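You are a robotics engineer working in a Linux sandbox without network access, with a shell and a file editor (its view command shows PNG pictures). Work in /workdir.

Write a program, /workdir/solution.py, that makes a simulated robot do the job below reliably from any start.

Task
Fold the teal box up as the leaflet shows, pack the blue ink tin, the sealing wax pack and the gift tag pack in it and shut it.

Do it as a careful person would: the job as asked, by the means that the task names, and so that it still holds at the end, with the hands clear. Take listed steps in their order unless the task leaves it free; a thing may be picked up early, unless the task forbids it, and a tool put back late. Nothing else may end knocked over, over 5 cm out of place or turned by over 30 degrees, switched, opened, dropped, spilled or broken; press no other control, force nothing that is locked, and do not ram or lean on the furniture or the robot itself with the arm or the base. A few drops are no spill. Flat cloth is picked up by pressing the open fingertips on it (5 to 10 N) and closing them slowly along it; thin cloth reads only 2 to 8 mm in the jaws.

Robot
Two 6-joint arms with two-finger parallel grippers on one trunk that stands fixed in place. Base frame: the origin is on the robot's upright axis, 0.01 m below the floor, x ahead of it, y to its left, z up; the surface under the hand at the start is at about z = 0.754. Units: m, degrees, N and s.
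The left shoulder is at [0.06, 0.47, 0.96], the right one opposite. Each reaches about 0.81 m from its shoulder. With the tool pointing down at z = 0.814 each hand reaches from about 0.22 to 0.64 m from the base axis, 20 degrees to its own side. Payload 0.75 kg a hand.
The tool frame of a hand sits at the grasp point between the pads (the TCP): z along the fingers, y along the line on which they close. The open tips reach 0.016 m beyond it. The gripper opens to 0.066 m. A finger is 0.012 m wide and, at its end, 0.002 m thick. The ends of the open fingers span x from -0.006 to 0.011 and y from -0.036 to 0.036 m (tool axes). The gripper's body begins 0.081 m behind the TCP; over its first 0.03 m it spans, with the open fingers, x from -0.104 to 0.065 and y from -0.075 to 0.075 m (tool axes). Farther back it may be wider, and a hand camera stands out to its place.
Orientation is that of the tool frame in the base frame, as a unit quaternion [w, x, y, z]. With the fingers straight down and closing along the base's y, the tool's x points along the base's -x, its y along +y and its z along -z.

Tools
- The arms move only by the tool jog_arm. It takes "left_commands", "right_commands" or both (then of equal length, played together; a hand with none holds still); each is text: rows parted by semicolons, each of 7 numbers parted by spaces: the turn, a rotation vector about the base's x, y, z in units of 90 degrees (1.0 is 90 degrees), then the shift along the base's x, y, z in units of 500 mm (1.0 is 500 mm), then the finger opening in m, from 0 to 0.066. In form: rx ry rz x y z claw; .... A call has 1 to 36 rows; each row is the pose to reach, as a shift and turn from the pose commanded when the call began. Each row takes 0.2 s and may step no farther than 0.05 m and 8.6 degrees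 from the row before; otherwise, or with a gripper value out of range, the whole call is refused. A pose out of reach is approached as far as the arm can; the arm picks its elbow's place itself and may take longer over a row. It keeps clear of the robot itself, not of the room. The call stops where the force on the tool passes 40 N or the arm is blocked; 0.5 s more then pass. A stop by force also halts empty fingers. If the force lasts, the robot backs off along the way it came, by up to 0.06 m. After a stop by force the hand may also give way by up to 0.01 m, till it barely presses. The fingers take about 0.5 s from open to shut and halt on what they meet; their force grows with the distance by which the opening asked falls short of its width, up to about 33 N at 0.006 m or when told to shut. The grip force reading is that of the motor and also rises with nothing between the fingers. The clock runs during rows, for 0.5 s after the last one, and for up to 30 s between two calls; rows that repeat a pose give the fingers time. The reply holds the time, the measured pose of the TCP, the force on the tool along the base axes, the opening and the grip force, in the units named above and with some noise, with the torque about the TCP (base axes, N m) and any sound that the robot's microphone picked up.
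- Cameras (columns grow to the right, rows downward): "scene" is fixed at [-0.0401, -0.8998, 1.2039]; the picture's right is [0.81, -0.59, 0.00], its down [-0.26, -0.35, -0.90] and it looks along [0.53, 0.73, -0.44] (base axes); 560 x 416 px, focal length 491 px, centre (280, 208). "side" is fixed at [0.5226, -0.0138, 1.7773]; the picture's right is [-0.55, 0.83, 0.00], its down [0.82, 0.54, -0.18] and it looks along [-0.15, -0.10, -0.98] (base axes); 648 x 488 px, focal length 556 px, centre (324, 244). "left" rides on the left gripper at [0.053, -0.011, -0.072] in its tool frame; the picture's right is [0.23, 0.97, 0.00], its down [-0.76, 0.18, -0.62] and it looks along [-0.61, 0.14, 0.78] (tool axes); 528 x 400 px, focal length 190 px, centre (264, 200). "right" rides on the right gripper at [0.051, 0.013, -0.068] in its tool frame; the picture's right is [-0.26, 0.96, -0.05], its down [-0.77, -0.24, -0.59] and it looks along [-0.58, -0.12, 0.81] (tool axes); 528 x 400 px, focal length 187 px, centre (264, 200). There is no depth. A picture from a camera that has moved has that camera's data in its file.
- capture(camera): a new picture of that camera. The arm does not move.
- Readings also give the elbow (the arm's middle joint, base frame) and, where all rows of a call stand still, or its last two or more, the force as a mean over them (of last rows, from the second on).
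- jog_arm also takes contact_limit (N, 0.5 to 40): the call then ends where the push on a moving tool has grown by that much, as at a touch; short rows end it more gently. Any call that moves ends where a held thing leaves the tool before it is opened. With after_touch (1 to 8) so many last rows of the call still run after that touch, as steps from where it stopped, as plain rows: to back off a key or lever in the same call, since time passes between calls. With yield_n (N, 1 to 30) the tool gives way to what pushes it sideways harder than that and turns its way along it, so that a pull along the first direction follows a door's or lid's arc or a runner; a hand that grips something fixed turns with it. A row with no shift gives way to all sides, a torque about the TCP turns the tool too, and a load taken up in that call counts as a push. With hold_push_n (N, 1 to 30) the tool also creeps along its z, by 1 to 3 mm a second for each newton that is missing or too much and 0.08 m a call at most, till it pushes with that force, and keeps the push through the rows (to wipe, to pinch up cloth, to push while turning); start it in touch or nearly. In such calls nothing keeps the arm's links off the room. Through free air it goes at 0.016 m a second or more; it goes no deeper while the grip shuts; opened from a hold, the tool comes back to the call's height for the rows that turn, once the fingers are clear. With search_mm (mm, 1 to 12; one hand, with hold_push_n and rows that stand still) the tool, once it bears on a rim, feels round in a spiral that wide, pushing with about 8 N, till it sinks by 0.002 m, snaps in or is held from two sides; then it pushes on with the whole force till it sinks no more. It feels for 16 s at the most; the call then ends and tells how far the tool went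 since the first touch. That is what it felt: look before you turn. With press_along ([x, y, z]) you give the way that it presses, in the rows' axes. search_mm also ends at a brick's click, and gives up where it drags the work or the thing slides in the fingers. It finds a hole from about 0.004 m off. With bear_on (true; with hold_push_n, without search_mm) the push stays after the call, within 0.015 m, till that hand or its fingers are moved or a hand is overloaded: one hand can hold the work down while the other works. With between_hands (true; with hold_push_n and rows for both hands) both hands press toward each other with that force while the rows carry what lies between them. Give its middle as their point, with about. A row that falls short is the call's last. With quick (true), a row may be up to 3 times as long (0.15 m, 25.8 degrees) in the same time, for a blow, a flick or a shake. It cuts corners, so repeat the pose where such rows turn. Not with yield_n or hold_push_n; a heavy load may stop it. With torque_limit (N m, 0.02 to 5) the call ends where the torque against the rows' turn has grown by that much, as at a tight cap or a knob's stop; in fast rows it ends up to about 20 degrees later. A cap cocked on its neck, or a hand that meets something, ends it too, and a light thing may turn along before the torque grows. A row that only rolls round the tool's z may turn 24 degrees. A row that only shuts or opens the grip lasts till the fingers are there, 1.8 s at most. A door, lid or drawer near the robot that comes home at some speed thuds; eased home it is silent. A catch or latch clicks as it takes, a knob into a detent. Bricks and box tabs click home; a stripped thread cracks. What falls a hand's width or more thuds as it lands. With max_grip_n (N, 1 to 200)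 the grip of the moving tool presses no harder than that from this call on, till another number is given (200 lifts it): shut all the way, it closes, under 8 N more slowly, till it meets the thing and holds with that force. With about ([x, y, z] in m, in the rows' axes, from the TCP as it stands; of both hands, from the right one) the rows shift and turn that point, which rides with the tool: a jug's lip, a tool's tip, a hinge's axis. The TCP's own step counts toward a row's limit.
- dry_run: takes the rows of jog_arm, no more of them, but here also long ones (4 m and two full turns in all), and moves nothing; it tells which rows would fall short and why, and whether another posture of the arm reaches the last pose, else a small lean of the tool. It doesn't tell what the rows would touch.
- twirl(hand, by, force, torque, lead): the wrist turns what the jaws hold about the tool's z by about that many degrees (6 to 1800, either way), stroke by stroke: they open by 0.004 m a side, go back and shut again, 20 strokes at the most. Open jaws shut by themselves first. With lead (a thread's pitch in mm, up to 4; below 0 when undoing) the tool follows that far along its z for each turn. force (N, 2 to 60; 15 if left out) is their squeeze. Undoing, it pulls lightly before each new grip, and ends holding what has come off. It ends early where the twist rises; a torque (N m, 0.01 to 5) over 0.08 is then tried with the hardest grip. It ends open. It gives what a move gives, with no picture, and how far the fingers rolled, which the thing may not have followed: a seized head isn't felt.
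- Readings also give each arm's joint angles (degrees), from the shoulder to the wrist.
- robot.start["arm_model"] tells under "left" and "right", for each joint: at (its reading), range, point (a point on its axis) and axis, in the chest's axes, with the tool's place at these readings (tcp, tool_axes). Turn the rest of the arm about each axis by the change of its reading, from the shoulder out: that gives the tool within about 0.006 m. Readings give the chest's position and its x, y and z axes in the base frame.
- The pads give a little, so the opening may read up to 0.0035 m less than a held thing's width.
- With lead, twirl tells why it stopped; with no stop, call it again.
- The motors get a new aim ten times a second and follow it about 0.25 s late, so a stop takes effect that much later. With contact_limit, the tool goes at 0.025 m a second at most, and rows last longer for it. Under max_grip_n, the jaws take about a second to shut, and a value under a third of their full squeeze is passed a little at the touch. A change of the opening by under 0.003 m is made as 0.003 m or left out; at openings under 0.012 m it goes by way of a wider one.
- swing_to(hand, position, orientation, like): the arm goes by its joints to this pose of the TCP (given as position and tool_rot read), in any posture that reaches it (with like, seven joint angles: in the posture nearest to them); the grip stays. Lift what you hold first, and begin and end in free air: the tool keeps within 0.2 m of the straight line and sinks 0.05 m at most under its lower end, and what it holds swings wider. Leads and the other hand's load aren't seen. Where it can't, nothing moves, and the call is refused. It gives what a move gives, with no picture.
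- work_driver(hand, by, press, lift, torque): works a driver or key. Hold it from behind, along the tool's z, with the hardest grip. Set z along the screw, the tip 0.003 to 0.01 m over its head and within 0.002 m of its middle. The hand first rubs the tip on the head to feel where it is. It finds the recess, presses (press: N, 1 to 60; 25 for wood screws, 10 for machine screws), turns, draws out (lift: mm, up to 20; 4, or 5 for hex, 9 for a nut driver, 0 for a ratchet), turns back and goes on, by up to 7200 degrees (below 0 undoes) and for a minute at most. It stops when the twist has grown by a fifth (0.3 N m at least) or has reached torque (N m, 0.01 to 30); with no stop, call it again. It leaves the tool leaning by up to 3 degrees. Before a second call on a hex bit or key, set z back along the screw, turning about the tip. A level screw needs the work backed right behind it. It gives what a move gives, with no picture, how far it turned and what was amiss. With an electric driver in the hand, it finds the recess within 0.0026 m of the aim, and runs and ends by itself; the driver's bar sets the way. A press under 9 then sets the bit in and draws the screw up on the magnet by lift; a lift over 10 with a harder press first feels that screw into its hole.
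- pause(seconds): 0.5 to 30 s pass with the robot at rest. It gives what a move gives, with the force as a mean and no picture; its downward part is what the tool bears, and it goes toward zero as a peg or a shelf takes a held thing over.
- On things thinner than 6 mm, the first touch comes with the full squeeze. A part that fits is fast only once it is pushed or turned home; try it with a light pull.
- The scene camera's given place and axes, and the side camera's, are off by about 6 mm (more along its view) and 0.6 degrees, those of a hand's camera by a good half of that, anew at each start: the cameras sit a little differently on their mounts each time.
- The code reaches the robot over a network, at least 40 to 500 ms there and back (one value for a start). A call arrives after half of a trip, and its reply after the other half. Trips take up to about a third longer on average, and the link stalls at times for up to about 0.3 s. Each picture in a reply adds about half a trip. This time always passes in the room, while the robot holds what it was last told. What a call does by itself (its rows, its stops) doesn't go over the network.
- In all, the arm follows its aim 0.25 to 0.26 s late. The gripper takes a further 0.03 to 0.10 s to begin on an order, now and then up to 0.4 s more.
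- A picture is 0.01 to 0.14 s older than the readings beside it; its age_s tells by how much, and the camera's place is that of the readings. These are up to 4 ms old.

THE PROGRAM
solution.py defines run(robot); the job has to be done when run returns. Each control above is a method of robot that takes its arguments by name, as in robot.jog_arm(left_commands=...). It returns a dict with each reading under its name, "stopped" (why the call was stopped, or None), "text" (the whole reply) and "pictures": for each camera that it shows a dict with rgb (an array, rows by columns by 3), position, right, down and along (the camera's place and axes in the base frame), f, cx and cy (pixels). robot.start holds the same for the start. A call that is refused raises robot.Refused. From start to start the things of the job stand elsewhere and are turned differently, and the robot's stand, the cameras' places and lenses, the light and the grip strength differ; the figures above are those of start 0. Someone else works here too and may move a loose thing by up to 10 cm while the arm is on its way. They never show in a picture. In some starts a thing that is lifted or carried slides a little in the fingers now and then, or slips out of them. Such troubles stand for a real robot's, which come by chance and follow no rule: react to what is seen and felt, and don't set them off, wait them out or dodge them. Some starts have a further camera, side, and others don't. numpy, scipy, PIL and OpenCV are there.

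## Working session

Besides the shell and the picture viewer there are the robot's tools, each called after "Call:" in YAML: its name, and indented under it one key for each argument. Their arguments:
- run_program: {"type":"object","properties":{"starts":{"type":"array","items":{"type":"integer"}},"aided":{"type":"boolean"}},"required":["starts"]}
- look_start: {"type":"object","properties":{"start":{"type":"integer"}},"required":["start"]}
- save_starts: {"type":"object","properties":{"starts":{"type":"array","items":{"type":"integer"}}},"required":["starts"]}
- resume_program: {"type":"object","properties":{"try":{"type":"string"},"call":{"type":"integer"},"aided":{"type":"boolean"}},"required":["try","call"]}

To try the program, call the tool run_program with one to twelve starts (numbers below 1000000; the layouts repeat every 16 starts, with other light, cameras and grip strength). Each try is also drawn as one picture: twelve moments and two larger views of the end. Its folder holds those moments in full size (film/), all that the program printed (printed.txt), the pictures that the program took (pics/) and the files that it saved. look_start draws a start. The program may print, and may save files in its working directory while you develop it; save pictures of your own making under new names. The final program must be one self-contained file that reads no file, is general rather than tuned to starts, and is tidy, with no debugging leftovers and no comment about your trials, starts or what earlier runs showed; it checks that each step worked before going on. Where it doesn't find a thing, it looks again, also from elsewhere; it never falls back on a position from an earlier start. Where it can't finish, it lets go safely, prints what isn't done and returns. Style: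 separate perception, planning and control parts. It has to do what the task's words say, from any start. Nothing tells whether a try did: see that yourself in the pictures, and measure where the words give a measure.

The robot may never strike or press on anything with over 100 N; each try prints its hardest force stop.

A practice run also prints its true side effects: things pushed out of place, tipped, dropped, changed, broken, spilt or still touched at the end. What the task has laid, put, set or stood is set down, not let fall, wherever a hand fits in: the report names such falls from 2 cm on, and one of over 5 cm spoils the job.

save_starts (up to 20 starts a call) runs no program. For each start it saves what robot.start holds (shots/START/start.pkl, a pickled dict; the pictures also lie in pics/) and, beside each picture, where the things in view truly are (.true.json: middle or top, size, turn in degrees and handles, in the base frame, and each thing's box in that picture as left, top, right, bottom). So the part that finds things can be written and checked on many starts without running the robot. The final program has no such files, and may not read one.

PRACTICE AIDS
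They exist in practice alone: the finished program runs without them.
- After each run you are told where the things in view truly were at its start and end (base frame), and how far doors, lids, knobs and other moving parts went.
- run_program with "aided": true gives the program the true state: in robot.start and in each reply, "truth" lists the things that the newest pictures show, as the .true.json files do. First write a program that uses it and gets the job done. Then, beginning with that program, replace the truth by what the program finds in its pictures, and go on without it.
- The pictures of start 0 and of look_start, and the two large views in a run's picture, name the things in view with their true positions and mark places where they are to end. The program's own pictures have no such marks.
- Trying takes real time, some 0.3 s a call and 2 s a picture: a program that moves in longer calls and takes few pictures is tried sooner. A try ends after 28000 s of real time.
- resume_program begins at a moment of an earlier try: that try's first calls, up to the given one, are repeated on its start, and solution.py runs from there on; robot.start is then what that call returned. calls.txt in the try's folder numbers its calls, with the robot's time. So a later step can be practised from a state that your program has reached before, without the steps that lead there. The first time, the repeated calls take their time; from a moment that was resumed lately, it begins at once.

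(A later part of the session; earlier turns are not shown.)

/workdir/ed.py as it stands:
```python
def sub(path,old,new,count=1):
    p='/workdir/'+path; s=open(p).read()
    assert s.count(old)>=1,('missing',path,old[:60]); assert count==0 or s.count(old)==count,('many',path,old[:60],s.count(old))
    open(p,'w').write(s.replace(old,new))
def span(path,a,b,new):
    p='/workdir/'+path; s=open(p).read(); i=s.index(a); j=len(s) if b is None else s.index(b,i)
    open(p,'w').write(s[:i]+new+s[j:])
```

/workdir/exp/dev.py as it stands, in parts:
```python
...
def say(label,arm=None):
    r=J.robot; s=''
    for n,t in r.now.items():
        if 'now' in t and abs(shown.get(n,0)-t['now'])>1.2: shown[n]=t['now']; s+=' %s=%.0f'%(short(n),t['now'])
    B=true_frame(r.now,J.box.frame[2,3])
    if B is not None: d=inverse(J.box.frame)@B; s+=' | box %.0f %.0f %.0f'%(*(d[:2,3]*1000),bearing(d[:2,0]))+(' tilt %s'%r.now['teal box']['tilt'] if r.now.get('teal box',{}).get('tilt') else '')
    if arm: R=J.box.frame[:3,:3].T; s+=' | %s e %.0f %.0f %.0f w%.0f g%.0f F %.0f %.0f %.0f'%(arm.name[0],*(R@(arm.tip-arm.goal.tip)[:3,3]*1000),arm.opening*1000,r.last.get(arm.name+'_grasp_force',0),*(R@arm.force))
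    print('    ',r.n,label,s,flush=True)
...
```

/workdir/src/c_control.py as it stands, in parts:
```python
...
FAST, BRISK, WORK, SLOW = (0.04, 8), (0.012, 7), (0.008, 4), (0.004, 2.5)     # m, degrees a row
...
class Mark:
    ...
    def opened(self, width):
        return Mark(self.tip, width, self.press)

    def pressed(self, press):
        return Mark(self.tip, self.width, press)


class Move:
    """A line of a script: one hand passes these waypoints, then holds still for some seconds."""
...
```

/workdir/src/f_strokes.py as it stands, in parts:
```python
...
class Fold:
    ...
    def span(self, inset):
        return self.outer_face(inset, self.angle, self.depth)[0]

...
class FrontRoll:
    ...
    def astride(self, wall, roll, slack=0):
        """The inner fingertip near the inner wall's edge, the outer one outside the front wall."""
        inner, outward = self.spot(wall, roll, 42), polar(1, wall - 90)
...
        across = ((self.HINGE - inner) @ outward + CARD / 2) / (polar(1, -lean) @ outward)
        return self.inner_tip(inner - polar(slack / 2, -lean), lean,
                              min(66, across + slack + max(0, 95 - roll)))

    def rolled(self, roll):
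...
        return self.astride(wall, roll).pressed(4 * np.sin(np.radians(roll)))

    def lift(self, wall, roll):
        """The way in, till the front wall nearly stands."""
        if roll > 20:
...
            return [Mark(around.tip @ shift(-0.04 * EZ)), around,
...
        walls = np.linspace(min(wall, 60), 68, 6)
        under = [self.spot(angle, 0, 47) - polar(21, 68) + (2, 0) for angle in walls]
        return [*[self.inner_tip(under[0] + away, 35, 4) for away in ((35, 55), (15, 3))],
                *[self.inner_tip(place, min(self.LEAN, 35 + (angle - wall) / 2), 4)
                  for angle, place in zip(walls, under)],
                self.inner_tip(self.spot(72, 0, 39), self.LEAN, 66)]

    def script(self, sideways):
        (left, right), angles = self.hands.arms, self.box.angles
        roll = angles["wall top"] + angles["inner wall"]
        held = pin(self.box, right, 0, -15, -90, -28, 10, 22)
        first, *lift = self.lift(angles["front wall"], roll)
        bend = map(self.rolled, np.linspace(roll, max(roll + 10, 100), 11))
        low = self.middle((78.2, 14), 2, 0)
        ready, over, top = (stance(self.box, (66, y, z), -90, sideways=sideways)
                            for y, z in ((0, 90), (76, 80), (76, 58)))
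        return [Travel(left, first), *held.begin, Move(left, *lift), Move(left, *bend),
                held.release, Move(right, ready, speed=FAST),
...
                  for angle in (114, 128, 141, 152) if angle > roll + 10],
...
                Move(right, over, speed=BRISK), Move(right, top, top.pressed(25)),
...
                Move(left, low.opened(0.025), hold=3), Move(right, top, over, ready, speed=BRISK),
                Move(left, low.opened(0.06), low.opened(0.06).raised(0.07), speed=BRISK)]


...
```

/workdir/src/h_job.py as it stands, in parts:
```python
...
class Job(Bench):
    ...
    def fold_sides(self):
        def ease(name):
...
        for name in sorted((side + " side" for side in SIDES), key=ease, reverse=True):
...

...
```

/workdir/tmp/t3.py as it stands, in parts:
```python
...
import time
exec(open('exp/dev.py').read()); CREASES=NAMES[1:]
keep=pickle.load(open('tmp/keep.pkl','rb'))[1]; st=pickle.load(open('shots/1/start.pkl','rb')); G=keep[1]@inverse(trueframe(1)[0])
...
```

```bash
cd /workdir && ./py - <<'E'
from ed import *
f='src/f_strokes.py'
span(f,"                Move(left, low.opened(0.01), low),","                Move(left, low.opened(0.025), hold=3)",'''                Move(left, low.opened(0.01), low), Move(left, low.opened(0.014)),
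                Move(left, low.pressed(4)),
                Move(right, over, speed=BRISK), Move(right, top, top.pressed(25)),
                *[Move(left, low.pressed(13), grip=grip) for grip in (13, 9, 6)],
''')
sub(f,"(0, 35, 70, 125, 152), (94, 93, 87, 87, 90)","(0, 50, 95, 128, 152), (94, 93, 80, 82, 88)")
sub(f,"*[self.astride(angle, roll) for angle in np.linspace(wall, 88, 5)]]","*[self.astride(angle, roll - 12) for angle in np.linspace(wall, 84, 5)]]")
sub(f,"138 - 0.55 * (wall + roll)","135 - 0.55 * (wall + roll)")
sub('src/h_job.py',"138","143",0); sub('src/h_job.py',"name, 77,","name, 79,")
sub('exp/dev.py',"w%.0f F %.0f %.0f %.0f'%(arm.name[0],*(R@(arm.tip-arm.goal.tip)[:3,3]*1000),arm.opening*1000,","w%.0f g%.0f F %.0f %.0f %.0f'%(arm.name[0],*(R@(arm.tip-arm.goal.tip)[:3,3]*1000),arm.opening*1000,r.last.get(arm.name+'_grasp_force',0),")
E
echo "VERBOSE={'lock','back wall','shut'}; STOP_AFTER='lock'" > exp/a.py; ./mk a
```

```text
(no output)
```

Call:
resume_program:
  try: "051_start7"
  call: 233
  aided: true

```text
start 7: the program ran to its end; ended at 637 s after 41 calls; force stops 0; side effects: none; picture: runs/056_start7/film.png
truly, at the start (base frame, m): teal box middle [0.454, -0.204, 0.75], turned 173.0 degrees; blue ink tin middle [0.536, 0.052, 0.762], turned -168.0 degrees; teal box inside top [0.453, -0.205, 0.752], turned 173.0 degrees; sealing wax pack middle [0.526, 0.165, 0.763], turned 176.0 degrees; gift tag pack middle [0.509, 0.238, 0.762], turned -3.0 degrees; teal box right side middle [0.334, -0.189, 0.75], turned to 0.0 degrees (shut 90.0, open 0.0); teal box right front ear middle [0.347, -0.082, 0.75], turned to -0.0 degrees (shut 90.0, open 0.0); picking tray middle [0.518, 0.139, 0.755], turned 6.0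 degrees; teal box right back ear middle [0.321, -0.295, 0.75], turned to 0.0 degrees (shut 90.0, open 0.0); teal box inner wall middle [0.474, -0.037, 0.75], turned to -0.0 degrees (shut 90.0, open 0.0); teal box front wall middle [0.467, -0.096, 0.75], turned to -0.0 degrees (shut 90.0, open 0.0); teal box wall top middle [0.471, -0.066, 0.75], turned to -0.0 degrees (shut 90.0, open 0.0); teal box back wall middle [0.44, -0.311, 0.75], turned to -0.0 degrees (shut 90.0, open 0.0); teal box right lid wing middle [0.318, -0.403, 0.75], turned to 0.0 degrees (shut 90.0, open 0.0); teal box left side middle [0.573, -0.219, 0.75], turned to 0.0 degrees (shut 90.0, open 0.0); teal box left front ear middle [0.587, -0.112, 0.75], turned to -0.0 degrees (shut 90.0, open 0.0)
truly, at the end (base frame, m): teal box middle [0.374, -0.183, 0.751], turned 168.0 degrees; blue ink tin middle [0.536, 0.052, 0.762], turned -168.0 degrees; teal box inside top [0.374, -0.185, 0.752], turned 168.0 degrees; sealing wax pack middle [0.526, 0.165, 0.763], turned 176.0 degrees; gift tag pack middle [0.509, 0.238, 0.762], turned -3.0 degrees; teal box lid middle [0.33, -0.39, 0.75], turned to 0.0 degrees (shut 90.0, open 0.0); teal box lid flap middle [0.31, -0.486, 0.751], turned to 0.0 degrees (shut 90.0, open 0.0); teal box right lid wing middle [0.222, -0.37, 0.751], turned to 0.2 degrees (shut 90.0, open 0.0); teal box right back ear middle [0.294, -0.245, 0.777], turned to 91.0 degrees (shut 90.0, open 0.0); teal box back wall middle [0.352, -0.289, 0.751], turned to -0.0 degrees (shut 90.0, open 0.0); teal box left back ear middle [0.422, -0.273, 0.777], turned to 90.5 degrees (shut 90.0, open 0.0); teal box left lid wing middle [0.437, -0.416, 0.751], turned to 0.2 degrees (shut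 90.0, open 0.0); teal box right side middle [0.282, -0.163, 0.777], turned to 89.2 degrees (shut 90.0, open 0.0); teal box left side middle [0.466, -0.203, 0.777], turned to 89.2 degrees (shut 90.0, open 0.0); teal box wall top middle [0.39, -0.106, 0.804], turned to 89.3 degrees (shut 90.0, open 0.0); teal box inner wall middle [0.39, -0.11, 0.777], turned to 89.9 degrees (shut 90.0, open 0.0)
truly, parts that move: teal box right side turns from 90 (shut) to 0 (open) degrees: 0 at the start, 0 to 89.5 on the way, 89.2 at the end; teal box right front ear turns from 90 (shut) to 0 (open) degrees: -0 at the start, -0 to 102.3 on the way, 89.6 at the end; teal box right back ear turns from 90 (shut) to 0 (open) degrees: 0 at the start, 0 to 91.3 on the way, 91 at the end; teal box inner wall turns from 90 (shut) to 0 (open) degrees: -0 at the start, -0 to 116.5 on the way, 89.9 at the end; teal box front wall turns from 90 (shut) to 0 (open) degrees: -0 at the start, -0 to 91.7 on the way, 89.5 at the end; teal box wall top turns from 90 (shut) to 0 (open) degrees: -0 at the start, -0 to 89.3 on the way, 89.3 at the end; teal box back wall turns from 90 (shut) to 0 (open) degrees: -0 at the start, -1.8 to 0.1 on the way, -0 at the end; teal box right lid wing turns from 90 (shut) to 0 (open) degrees: 0 at the start, 0 to 0.2 on the way, 0.2 at the end
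lock the front wall |  e -0 -0 0 w60 g0 F -0 0 -5
  271 met 0.73 moved -2 -2 -1 err -1 1 0.5 FW 88/90 WT 90/89 IW 90/90
MARK call 272 t 631.0
```

```bash
cd /workdir && ./last 7 | cut -c1-140 | tail -n +7 | grep -v "held thing" | head -24
```

```text
     247   IW=5 WT=6 FW=65 | box 1 -3 -1 | l e 3 3 -2 w66 g0 F 7 -6 -5
     248   NFE=102 WT=58 IW=16 FW=92 FFE=103 | box 1 -3 -1 | l e 6 1 8 w56 g1 F -1 5 4
     249   | box 1 -3 -1 | r e 0 -1 1 w10 g0 F 1 -0 -4
     250   WT=60 | box 1 -3 -1 | r e -0 -0 -0 w0 g17 F -7 -5 1
     251   WT=54 IW=38 FS=83 | box 2 -5 -1 | l e 6 -2 11 w50 g1 F -6 10 11
     252   NFE=100 WT=50 IW=50 NS=84 FFE=101 | box 3 -6 -1 | l e 8 -6 18 w42 g0 F -5 10 14
     253   NFE=94 WT=56 IW=73 FW=90 FS=86 NS=86 FFE=94 | box 3 -6 -1 | l e 7 -5 13 w36 g1 F -1 2 4
     254   NFE=90 IW=88 WT=63 FW=88 FS=87 NS=87 FFE=90 | box 2 -5 -1 | l e 4 -2 6 w28 g1 F -5 10 5
     255   IW=113 FW=90 WT=67 BW=-2 | box 1 -6 -1 tilt 3 | l e 2 -3 9 w8 g20 F 6 -9 -0
     256   IW=109 WT=61 BW=-0 | box -0 -3 -1 | l e 1 -3 8 w15 g3 F 6 -10 0
     257   IW=116 WT=63 | box -0 -5 -1 tilt 1 | l e 1 -3 8 w8 g23 F 3 -6 14
     258   | box -0 -5 -1 tilt 1 | r e -1 -0 0 w0 g17 F -9 -10 1
     259   BW=-1 | box 0 -5 -1 tilt 1 | r e -1 -0 -0 w0 g17 F -1 -2 29
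   ! 260 heard: click, click
     260   IW=95 WT=86 FS=89 NS=89 | box 0 -5 -1 | l e 1 -3 5 w9 g14 F 0 2 18
     261   IW=93 WT=88 | box -0 -5 -1 | l e -1 -3 -1 w10 g9 F 8 -10 13
     262   | box -2 -3 -2 | l e -3 -0 -7 w10 g5 F 7 -11 12
     264   IW=90 WT=89 BW=-0 | box -2 -3 -2 | l e 1 -0 -0 w26 g0 F 1 0 -4
     265   | box -2 -3 -2 | r e -1 0 -0 w0 g17 F 8 7 -2
     266   | box -2 -3 -2 | l e -0 -0 0 w60 g0 F -0 0 -5
  271 met 0.73 moved -2 -2 -1 err -1 1 0.5 FW 88/90 WT 90/89 IW 90/90
MARK call 272 t 631.0
```

```bash
cd /workdir && wc -l src/*.py exp/*.py && cat exp/a.py && cat mk && cat src/h_job.py
```

```text
  172 src/a_geometry.py
  167 src/b_blank.py
   49 src/b_hand.py
  216 src/c_control.py
  406 src/d_perception.py
  173 src/e_plan.py
  326 src/f_strokes.py
  220 src/h_job.py
    1 exp/a.py
   87 exp/dev.py
 1817 total
VERBOSE={'lock','back wall','shut'}; STOP_AFTER='lock'
#!/bin/bash
cd /workdir; cat src/*.py exp/dev.py exp/$1.py > solution.py; python3 -m py_compile solution.py


# ======================================================================================
# The job
# ======================================================================================

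class Bench:
    """Ties perception, planning and control together: knows where things are, and gets about."""

    def __init__(self, robot):
        self.robot, self.hands = robot, Hands(robot)
        self.eyes = {arm: Eye(arm, robot.start["pictures"][arm.name]) for arm in self.hands.arms}
        self.box = self.room = None

    def tops(self):
        """The height of whatever a travelling hand has to pass over."""
        tops = np.where(Grid.points(0)[..., 0] < TRUNK[0], TRUNK[1], 0)
        return np.max([tops, self.room.tops(), Grid.tops(self.box)], 0) if self.room else tops

    def travel(self, arm, mark=None):
        mark = mark or Mark(pose(DOWN, (0.3, 0.4 * arm.side, 1.0)))
        if gap(arm.goal.tip, mark.tip) > (1e-4, 0):
            self.hands.follow(arm, route(arm, mark, self.tops()), FAST)

    def perform(self, script):
        """Play a script. If it is stopped, let go and tell so."""
        try:
            self.travel(self.hands.other(script[0].arm))
            for move in script:
                if isinstance(move, Travel):
                    self.travel(move.arm, *move.marks)
                else:
                    self.hands.run(move)
            return True
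        except Stopped:
            self.let_go()
            return False

    def let_go(self):
        """Open both hands, draw them back out of the work and park them."""
        arms = sorted(self.hands.arms, key=lambda arm: -arm.tip[2, 3])
        for arm in arms:
            with suppress(Stopped):
                if arm.tip[2, 3] < 0.99:
                    here = Mark(arm.tip)
                    back = Mark(here.tip @ shift(-0.03 * EZ)).raised(0.04)
                    self.hands.follow(arm, [here, Mark(within_reach(arm, back.tip))], WORK)
        for arm in arms:
            with suppress(Stopped):
                self.travel(arm)

    def picture(self, arm):
        return self.eyes[arm].view(self.robot.capture(camera=arm.name)["pictures"][arm.name])

    def pictures(self, arm, marks):
        views = []
        for mark in marks:
            with suppress(Stopped):
                self.travel(self.hands.other(arm))
                self.travel(arm, mark)
            views.append(self.picture(arm))
        return views

    def overview(self):
        """Pictures of the whole working area from high above."""
        return [view for arm in self.hands.arms for view in self.pictures(arm, [
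            Mark(within_reach(arm, pose(turn(EZ, 60 * arm.side) @ DOWN, (x, y * arm.side, 1.03))))
            for x, y in ((0.33, 0.08), (0.42, 0.2), (0.4, 0.36))])]

    def survey(self):
        """Find the blank, calibrate both arms on it, and map the table."""
        for arm in self.hands.arms:
            self.hands.settle(arm)
        for arm in sorted(self.hands.arms, key=lambda arm: -abs(arm.tip[1, 3])):
            self.travel(arm)
        flat = Box(shift(0.745 * EZ))
        rough = spot_box([View(picture) for picture in self.robot.start["pictures"].values()], flat)
        for _ in range(3):
            if rough:
                views = [view for arm in self.hands.arms
                         for view in self.pictures(arm, survey_poses(arm, rough.frame))]
                self.box, met = calibrate(list(self.eyes.values()), views, rough)
                if np.median(met) > 0.45:
                    break
            rough = spot_box(self.overview(), flat)
        else:
            raise Unfinished("the flat box was not found")
        self.room = Room(views, self.box)
        self.packs = {name: spot_pack(views, name, self.room.z, self.room.to_edge > -0.03)
                      for name in PACKS}
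        self.room.note(filter(None, self.packs.values()))

    def look(self, arms, frame, guesses=({},), height=0.2):
        """See where the box is now, from over a place on it; guesses as for track."""
        local = inverse(self.box.frame) @ frame
        for attempt, needed in enumerate((0.56, 0.5, 0.42)):
            if attempt == 2:
                self.box = spot_box(self.overview(), self.box) or self.box
            views = self.pictures(*viewpoints(arms, self.room, self.box.frame @ local,
                                              height + 0.04 * attempt, 0.08))
            seen, met = track(views, self.box, guesses)
            if met > needed:
                self.box = seen
                return
        raise Unfinished("the box can't be made out")

    def look_at(self, arm, name, low, high):
        self.look([arm], self.box.crease(name), sweep(name, low, high))

    def arrange(self, plans):
        """The best plan for a step; plans(box, hands) lists them. Slides the box where needed."""
        for _ in range(3):
            plan, move, room = choose(list(plans(self.box, self.hands)), self.room,
                                      displacements(self.box, self.room))
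            if np.allclose(move, np.eye(4)):
                break
            slide = choose(list(slides(self.box, self.hands, move)), self.room)[0]
            if self.perform(slide.script):
                self.box = self.box.moved(move @ self.box.frame)
            self.look([plan.arm], self.box.frame)
        else:
            plan, _, room = choose(list(plans(self.box, self.hands)), self.room)
        if room < -0.015:
            raise Unfinished("the hands have no room for it")
        return plan


class Job(Bench):
    """The steps. Each is repeated until the cameras show that it has worked."""

    def steps(self):
        ears = [f"{side} {end} ear" for end in ("back", "front") for side in SIDES]
        return [("find the box", self.survey),
                ("fold the sides up", self.fold_sides),
                *[(f"fold the {ear} in", partial(self.fold_ear, ear)) for ear in ears],
                ("start the front wall", self.start_front),
                ("lock the front wall", self.lock_front),
                ("fold the lid's wings", self.fold_wings),
                ("fold the lid's flap", partial(self.fold, "lid flap", 42, 98)),
                ("fold the back wall up", self.raise_back),
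                *[(f"pack the {name}", partial(self.pack, name)) for name in PACKS],
                ("shut the lid", self.shut)]

    def until(self, name, goal, tries):
        """Counts the attempts at a crease until it rests at that angle."""
        for attempt in range(tries):
            if self.box.angles[name] >= goal:
                return
            yield attempt
        if self.box.angles[name] < goal - 6:
            raise Unfinished(f"the {name} doesn't stay folded")

    def fold(self, name, goal, last):
        for _ in self.until(name, goal, 14):
            plan = self.arrange(partial(folds, name=name, last=last))
            before = self.box.angles[name]
            self.perform(plan.script)
            self.box = self.box.folded({name: min(before + 28, goal + 5)})
            self.look_at(plan.arm, name, before - 6, min(before + 48, goal + 18))

    def fold_sides(self):
        def ease(name):
            return choose(list(folds(self.box, self.hands, name, 143)), self.room)[2]
        for name in sorted((side + " side" for side in SIDES), key=ease, reverse=True):
            self.fold(name, 79, 143)

    def fold_wings(self):
        for side in SIDES:
            self.fold(side + " wing", 88, 161)

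    def fold_ear(self, name):
        for _ in self.until(name, 76, 4):
            plan = self.arrange(partial(ear_twists, name=name))
            self.perform(plan.script)
            corner = self.box.frame @ shift(PANELS[name].crease[:3, 3] * (0.6, 0.8, 0))
            self.look([plan.arm], corner @ pose(turn(EZ, 90)), sweep(name, -12, 108))

    def start_front(self):
        for _ in self.until("front wall", 18, 4):
            self.perform(self.arrange(rocks).script)
            self.look_at(self.hands.left, "front wall", -3, 42)

    def lock_front(self):
        locked = {name: 90 for name in self.box.angles
                  if name.endswith(("side", "ear")) or name in FRONT}
        sprung = [dict(zip(FRONT, (wall, *roll))) for wall in range(24, 70, 5)
                  for roll in ((50, 60), (33, 70), (45, 30), (40, 0), (20, 0), (0, 0))]
        for _ in range(4):
            clicks = self.hands.clicks
            self.perform(self.arrange(front_rolls).script)
            self.look(self.hands.arms, self.box.crease("front wall") @ pose(turn(EZ, 60)),
                      sprung + [locked])
            if self.box.angles["front wall"] >= 80:
                self.box = self.box.folded(locked)
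                return
        raise Unfinished("the front wall's tabs don't click home")

    def raise_back(self):
        for _ in self.until("back wall", 30, 3):
            self.perform(self.arrange(back_raisings).script)
            self.box = self.box.folded({"back wall": 45})
            self.look([self.hands.right], self.box.crease("back wall"), sweep("back wall", 0, 66), 0.3)

    def pack(self, name):
        pass

    def shut(self):
        self.perform(self.arrange(shuttings).script)


def run(robot):
    job = Job(robot)
    steps = job.steps()
    try:
        while steps:
            steps[0][1]()
            del steps[0]
    except (Unfinished, Stopped, robot.Refused) as trouble:
        print(f"Stopped: {trouble}. Not done: {'; '.join(name for name, _ in steps)}.")
    job.let_go()
```

```bash
cd /workdir && cat src/f_strokes.py
```

```text
# ======================================================================================
# Planning: the strokes that fold the box (millimetres)
# ======================================================================================

SIDES = {"far": 1, "near": -1}


def stance(box, place, yaw, lean=0.0, width=0.0, press=0.0, sideways=0.0):
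    """Fingertips at a place in the box frame. The hand leans to the front, and to the far side."""
    axes = turn(EX, -lean) @ turn(EY, sideways) @ turn(EZ, yaw) @ DOWN
    return Mark(box.frame @ pose(axes, vec(*place) * MM), width * MM, press)


def on_panel(box, name, x, y):
    """Where a point of the flat blank now is, in the box frame."""
    return apply(inverse(box.frame) @ box.place[name], vec(x, y, CARD / 2) * MM) / MM


class Hold:
    """A hand's way in to holding the card, and the same way out."""

    def __init__(self, arm, *marks):
        self.mark = marks[-1]
        self.approach, self.take = Travel(arm, marks[0]), Move(arm, *marks[1:], speed=BRISK)
        self.release = Move(arm, *marks[-2::-1], speed=BRISK)
        self.begin, self.end = [self.approach, self.take], [self.release, Travel(arm)]


def pin(box, arm, x, y, yaw, lean, width=50, press=20):
    """Both fingertips bear down on flat card."""
    down = stance(box, (x, y, CARD + 5 * abs(np.sin(np.radians(lean)))), yaw, lean, width)
    return Hold(arm, down.raised(0.07), down.raised(0.004), down, down.pressed(press))


def wall_grip(box, arm, side, y, yaw, lean=0):
    """The fingers hold a side wall by its faces."""
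    around = stance(box, on_panel(box, side + " side", 126 * SIDES[side], y), yaw, lean, 30)
    return Hold(arm, around.raised(0.045), around, around.opened(0))


def slides(box, hands, displacement):
    """Ways to move the box over the table: by a raised side wall, else under the fingertips."""
    moved = box.moved(displacement @ box.frame)

    def carried(cost, hold, arm, *how):
        here, there = hold(box, arm, *how), hold(moved, arm, *how)
        way = [here.mark.toward(there.mark, k / 6) for k in range(1, 7)]
        return Plan([*here.begin, Move(arm, *way), there.release], cost)

    for arm, yaw, lean in product(hands.arms, (90, -90), (0, 30)):
        for side in SIDES:
            if box.angles[side + " side"] > 70:
                yield carried(1e-4 * lean, wall_grip, arm, side, 0, yaw, lean * arm.side)
        yield carried(0.022 + 1e-4 * lean, pin, arm, 0, -30, yaw, lean * arm.side, 66, 6)


class Fold:
    """One hand's strokes at a crease whose parent panel lies on the table.

    The inner fingertip pins the parent, `inset` from the crease. The hand tilts inward about it,
    and the outer finger carries the panel round. The card springs back by about half, so each
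    stroke starts with the inner fingertip farther in and goes farther round.
    """

    PRESS = 20.0
    MAX_TILT = 48.0

    def __init__(self, box, name, arm, along, flipped):
        self.frame = box.crease(name) @ shift(along * MM * EY)
        self.depth, self.angle, self.arm = PANELS[name].depth, box.angles[name], arm
        self.roll = turn(EZ, 180 * flipped)

    def mark(self, inset, tilt, width, press=PRESS, lift=0.0, squeeze=0.0):
        axes = turn(EY, -tilt) @ turn(EZ, 90) @ DOWN
        height = CARD / 2 + lift + 2 * np.sin(np.radians(max(tilt, 0)))
        middle = vec(-inset, 0, height) - axes[:, 1] * width / 2
        return Mark(self.frame @ pose(axes @ self.roll, middle * MM), (width - squeeze) * MM, press)

    def outer_face(self, inset, angle, radius):
        """A point of the panel's outer face, as seen from the inner fingertip."""
        return polar(radius, angle) + polar(CARD / 2, angle - 90) + vec(inset, -CARD / 2)

    def span(self, inset):
        return self.outer_face(inset, self.angle, self.depth)[0]

    def carry_edge(self, inset, last, tilt=0.0):
        """(tilt, width) pairs that keep the panel's edge on one spot of the outer finger."""
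        spot = self.outer_face(inset, self.angle, self.depth) @ polar(1, tilt + 90)
        for angle in np.linspace(self.angle, last, int((last - self.angle) / 7) + 2):
            edge = self.outer_face(inset, angle, self.depth)
            tilt = bearing(edge) - np.degrees(np.arcsin(min(1, spot / np.linalg.norm(edge))))
            tilt = min(tilt, self.MAX_TILT)
            yield tilt, edge @ polar(1, tilt) - 0.09 * edge @ polar(1, tilt + 90)

    def carry_face(self, inset, last):
        """(tilt, width) pairs that keep the outer fingertip on one spot of the panel's face."""
        for angle in np.linspace(85, last, 8):
            spot = self.outer_face(inset, angle, 0.63 * self.depth) - vec(0, 1)
            yield bearing(spot), np.linalg.norm(spot)

    def stroke(self, last):
        if self.angle < 20:
            return self.pinch()
        return self.by_edge(min(last, 120, self.angle + 75)) if self.angle < 55 else self.by_face(last)

    def pinch(self):
        """The flat panel is lifted by friction: its cut edge is squeezed while the hand tilts."""
        inset = min(14, 63 - self.depth)
        span = self.span(inset)
        tilt = -np.degrees(2.9 / span)
        arc = list(self.carry_edge(inset, self.angle + 52, tilt))
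        up = [self.mark(inset, t, w - min(t / 8, 4), 26 - t / 6, squeeze=9) for t, w in arc[2:]]
        back = [self.mark(inset, arc[-1][0], arc[-1][1] + 6, 10),
                self.mark(inset, arc[-1][0] - 20, 66, 10)]
        return [*self.enter(inset, tilt, min(66, span + 5)),
                Move(self.arm, self.mark(inset, tilt, span, squeeze=8),
                     self.mark(inset, tilt + 4, span, 26, squeeze=8), speed=(0.004, 0.55), grip=6),
                Move(self.arm, self.mark(inset, tilt + 6, span, 26, squeeze=12), speed=SLOW, grip=14),
                Move(self.arm, *up, speed=(0.01, 4), grip=14), self.leave(inset, back)]

    def by_edge(self, last):
        inset = min(24, 63 - self.span(0))
        path = [self.mark(inset, *pair) for pair in self.carry_edge(inset, last)]
        return [*self.enter(inset, 0, min(66, self.span(inset) + 6)),
                Move(self.arm, *path, speed=BRISK), self.leave(inset, path[:3:-1])]

    def by_face(self, last):
        inset = min(self.depth - 4, 68 - self.span(0))
        path = [self.mark(inset, *pair)
                for pair in ((15, min(66, inset + 24)), *self.carry_face(inset, last))]
        return [*self.enter(inset, 0, 66), Move(self.arm, *path, speed=BRISK, hold=10),
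                self.leave(inset, path[::-1])]

    def enter(self, inset, tilt, width):
        top = self.depth * np.sin(np.radians(min(self.angle, 90))) + 12
        first = min(inset, width - self.span(0) - 4)
        return [Travel(self.arm, self.mark(first, tilt, width, 0, top)),
                Move(self.arm, self.mark(first, tilt, width, 0, max(top - 20, 4)),
                     self.mark((first + inset) / 2, tilt, width, 0, 2),
                     self.mark(inset, tilt, width, 0), self.mark(inset, tilt, width))]

    def leave(self, inset, back):
        return Move(self.arm, *back, self.mark(inset, 0, 66, 5), self.mark(inset, 0, 66, 0),
                    self.mark(inset, 0, 66, 0, 8), self.mark(15, 0, 66, 0, self.depth + 12),
                    speed=BRISK)


def folds(box, hands, name, last):
    places = (0, 25, -25, 52, -52) if name.endswith("side") else (0, 22, -22)
    for arm, along, flipped in product(hands.arms, places, (0, 1)):
        yield Plan(Fold(box, name, arm, along, flipped).stroke(last), 1e-4 * abs(along))


def ear_twists(box, hands, name):
    """One hand pins the blank; the other takes an ear by its faces and turns it far in."""
    side, end, _ = name.split()
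    s, (e, last, hold) = SIDES[side], {"front": (1, 142, 15), "back": (-1, 155, 8)}[end]
    wall, first = side + " side", box.angles[name]
    places = {angle: on_panel(box.folded({name: angle, wall: 86}), name, 124 * s, 114 * e)
              for angle in np.linspace(first, last, 19)}
    for arm, yaw in product(hands.arms, (90, -90)):
        around = stance(box, on_panel(box, name, 124 * s, 114 * e), yaw + s * e * first, width=30)
        grip = Hold(arm, around.raised(0.045), around, around.opened(0))
        arc = {angle: stance(box, place, yaw + s * e * angle) for angle, place in places.items()}
        back = [mark for angle, mark in arc.items() if angle > 88][::-1]
        free = back[-1].opened(0.025)
        helper = hands.other(arm)
        for x, pin_yaw, lean in product((0, -50 * s), (90, -90), (30, 42)):
            held = pin(box, helper, x, 172 * helper.side, pin_yaw, lean * helper.side)
            yield Plan([grip.approach, *held.begin, grip.take,
                        Move(arm, *arc.values(), speed=(0.01, 9), hold=hold),
                        Move(arm, *back, free, free.raised(0.045), speed=(0.012, 9)), *held.end],
                       4e-5 * abs(x) + 1e-4 * lean)


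def rocks(box, hands):
    """The front panels are pinned and the rest is tipped up, which breaks the crease between."""
    hinge = box.frame @ shift(PANELS["front wall"].crease[:3, 3])
    for side, yaw, x, pin_yaw, lean in product(SIDES, (90, -90), (0, 30), (90, -90), (28, 42)):
        grip = wall_grip(box, hands.right, side, -25, yaw)
        held = pin(box, hands.left, -x * SIDES[side], 112, pin_yaw, lean, press=18)
        arc = [Mark(pose(turn(hinge[:3, 0], -angle / 2) @ grip.mark.tip[:3, :3],
                         (hinge @ pose(turn(EX, -angle)) @ inverse(hinge) @ grip.mark.tip)[:3, 3]), 0)
               for angle in np.linspace(0, 54, 7)]
        yield Plan([grip.approach, *held.begin, grip.take, Move(hands.right, *arc, hold=6),
                    Move(hands.right, *arc[:2:-1]), *held.end, Move(hands.right, *arc[2::-1]),
                    grip.release], 0.006 * (side == "far") + 1e-4 * (x + lean))


class FrontRoll:
    """The left hand raises the front wall, rolls its upper panels over and holds them together.

    The right hand pins the floor at first; then it bears on the wall's top to drive the tabs home.
    """

    HINGE = PANELS["front wall"].crease[1:3, 3] / MM
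    LEAN = 43

    def __init__(self, box, hands, yaw, sideways):
        self.box, self.hands, self.yaw, self.sideways = box, hands, yaw, sideways

    def spot(self, wall, roll, along):
        """(y, z) on the inner wall's outer face, given the front wall's angle and the roll."""
        return (self.HINGE + polar(PANELS["front wall"].depth, wall)
                + polar(PANELS["wall top"].depth, wall + min(roll, 80))
                + polar(along, wall + roll) + polar(CARD / 2, wall + roll - 90))

    def middle(self, place, lean, width):
        return stance(self.box, (-50, *place), self.yaw, lean, width,
                      sideways=self.sideways * (1 - lean / self.LEAN))

    def inner_tip(self, place, lean, width):
        return self.middle(place + polar(width / 2, -lean), lean, width)

    def astride(self, wall, roll, slack=0):
        """The inner fingertip near the inner wall's edge, the outer one outside the front wall."""
        inner, outward = self.spot(wall, roll, 42), polar(1, wall - 90)
        lean = np.clip(135 - 0.55 * (wall + roll), 4, self.LEAN)
        across = ((self.HINGE - inner) @ outward + CARD / 2) / (polar(1, -lean) @ outward)
        return self.inner_tip(inner - polar(slack / 2, -lean), lean,
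                              min(66, across + slack + max(0, 95 - roll)))

    def rolled(self, roll):
        wall = np.interp(roll, (0, 50, 95, 128, 152), (94, 93, 80, 82, 88))
        return self.astride(wall, roll).pressed(4 * np.sin(np.radians(roll)))

    def lift(self, wall, roll):
        """The way in, till the front wall nearly stands."""
        if roll > 20:
            around = self.astride(wall, roll, 18)
            return [Mark(around.tip @ shift(-0.04 * EZ)), around,
                    *[self.astride(angle, roll - 12) for angle in np.linspace(wall, 84, 5)]]
        walls = np.linspace(min(wall, 60), 68, 6)
        under = [self.spot(angle, 0, 47) - polar(21, 68) + (2, 0) for angle in walls]
        return [*[self.inner_tip(under[0] + away, 35, 4) for away in ((35, 55), (15, 3))],
                *[self.inner_tip(place, min(self.LEAN, 35 + (angle - wall) / 2), 4)
                  for angle, place in zip(walls, under)],
                self.inner_tip(self.spot(72, 0, 39), self.LEAN, 66)]

    def script(self, sideways):
        (left, right), angles = self.hands.arms, self.box.angles
        roll = angles["wall top"] + angles["inner wall"]
        held = pin(self.box, right, 0, -15, -90, -28, 10, 22)
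        first, *lift = self.lift(angles["front wall"], roll)
        bend = map(self.rolled, np.linspace(roll, max(roll + 10, 100), 11))
        low = self.middle((78.2, 14), 2, 0)
        ready, over, top = (stance(self.box, (66, y, z), -90, sideways=sideways)
                            for y, z in ((0, 90), (76, 80), (76, 58)))
        return [Travel(left, first), *held.begin, Move(left, *lift), Move(left, *bend),
                held.release, Move(right, ready, speed=FAST),
                *[Move(left, self.rolled(angle - 7), self.rolled(angle))
                  for angle in (114, 128, 141, 152) if angle > roll + 10],
                Move(left, low.opened(0.01), low), Move(left, low.opened(0.014)),
                Move(left, low.pressed(4)),
                Move(right, over, speed=BRISK), Move(right, top, top.pressed(25)),
                *[Move(left, low.pressed(13), grip=grip) for grip in (13, 9, 6)],
                Move(left, low.opened(0.025), hold=3), Move(right, top, over, ready, speed=BRISK),
                Move(left, low.opened(0.06), low.opened(0.06).raised(0.07), speed=BRISK)]


def front_rolls(box, hands):
    for yaw, left, right in product((0, 180), (0, -12, -24), (8, 22, 30)):
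        yield Plan(FrontRoll(box, hands, yaw, left).script(right), 2e-4 * (right - left))


def steady(box, arm, side):
    """A hand that leans out of the lid's way holds a side wall down."""
    marks = [stance(box, (94.5 * SIDES[side], y, z), -90, 42, 22)
             for y, z in ((130, 78), (68, 66), (45, 32))]
    return Hold(arm, *marks, marks[-1].opened(0), marks[-1].opened(0).pressed(8))


def back_raisings(box, hands):
    """The right hand takes the lid by its flap and swings it up, and the back wall with it."""
    def mark(wall, lid, yaw, width=0, out=0):
        raised = box.folded({"back wall": wall, "lid": lid})
        lean = box.angles["lid flap"] - 90 + 0.85 * wall
        return stance(box, on_panel(raised, "lid flap", 0, -310 - out), yaw, lean, width)

    first, lid = box.angles["back wall"], box.angles["lid"]
    for side, yaw in product(SIDES, (0, 180)):
        held = steady(box, hands.left, side)
        grip = Hold(hands.right, mark(first, lid, yaw, 30, 45), mark(first, lid, yaw, 30),
                    mark(first, lid, yaw))
        up = [mark(wall, min(10, (wall - first) / 2), yaw) for wall in np.linspace(first, 90, 10)]
        down = [mark(wall, (wall - 45) / 5, yaw) for wall in (80, 68, 56, 45)]
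        yield Plan([grip.approach, *held.begin, grip.take,
                    Move(hands.right, *up, speed=(0.015, 5), hold=12),
                    Move(hands.right, *down, mark(45, 0, yaw, 30), mark(45, 0, yaw, 30, 45),
                         speed=(0.015, 5)), *held.end])


def on_lid(wall, lid, along):
    """(y, z) on the lid's outer face."""
    return (vec(-81.6, CARD / 2) + polar(PANELS["back wall"].depth, 180 - wall)
            + polar(along, 180 - wall - lid) + polar(CARD / 2, 270 - wall - lid))


def shuttings(box, hands):
    """The right hand pushes the lid over from behind while the left one tucks its flap in."""
    def push(place, lean, press=0):
        return stance(box, (0, *(place - polar(5, lean))), -90, -lean, 50, press)

    def tuck(place):
        return stance(box, (0, *place), -90, 45, 50)

    left, right = hands.arms
    behind = [on_lid(wall, 0, 153) - polar(22, 180 - max(wall, 57))
              for wall in np.linspace(box.angles["back wall"], 90, 6)]
    over = [push(on_lid(91, lid, 120), 50 - 0.3 * lid) for lid in (15, 30, 45, 56, 66, 72, 78)]
    edge = [vec(-81.6, 55) + polar(153, 24) + polar(44, 24 - flap) - polar(14, 68) + (5, -2)
            for flap in np.linspace(box.angles["lid flap"], 85, 5)]
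    shut = push(on_lid(90, 90, 120), 27)
    for side in SIDES:
        held = steady(box, left, side)
        yield Plan([Travel(right, push(behind[0] + (-50, 70), 50)), *held.begin,
                    Move(right, *[push(place, 50) for place in (behind[0] + (-40, 0), *behind)],
                         *over[:3], speed=(0.012, 5)),
                    held.release, Move(left, tuck((130, 85))), Move(right, *over[3:5]),
                    Move(left, tuck(edge[0] + (15, 0)), *map(tuck, edge), tuck((76, 70)),
                         tuck((69, 75))),
                    Move(right, *over[5:]), Move(left, tuck((100, 80)), tuck((160, 110)), speed=FAST),
                    Move(right, shut, shut.pressed(8), hold=15), Travel(left),
                    Move(right, shut, shut.raised(0.06))])
```

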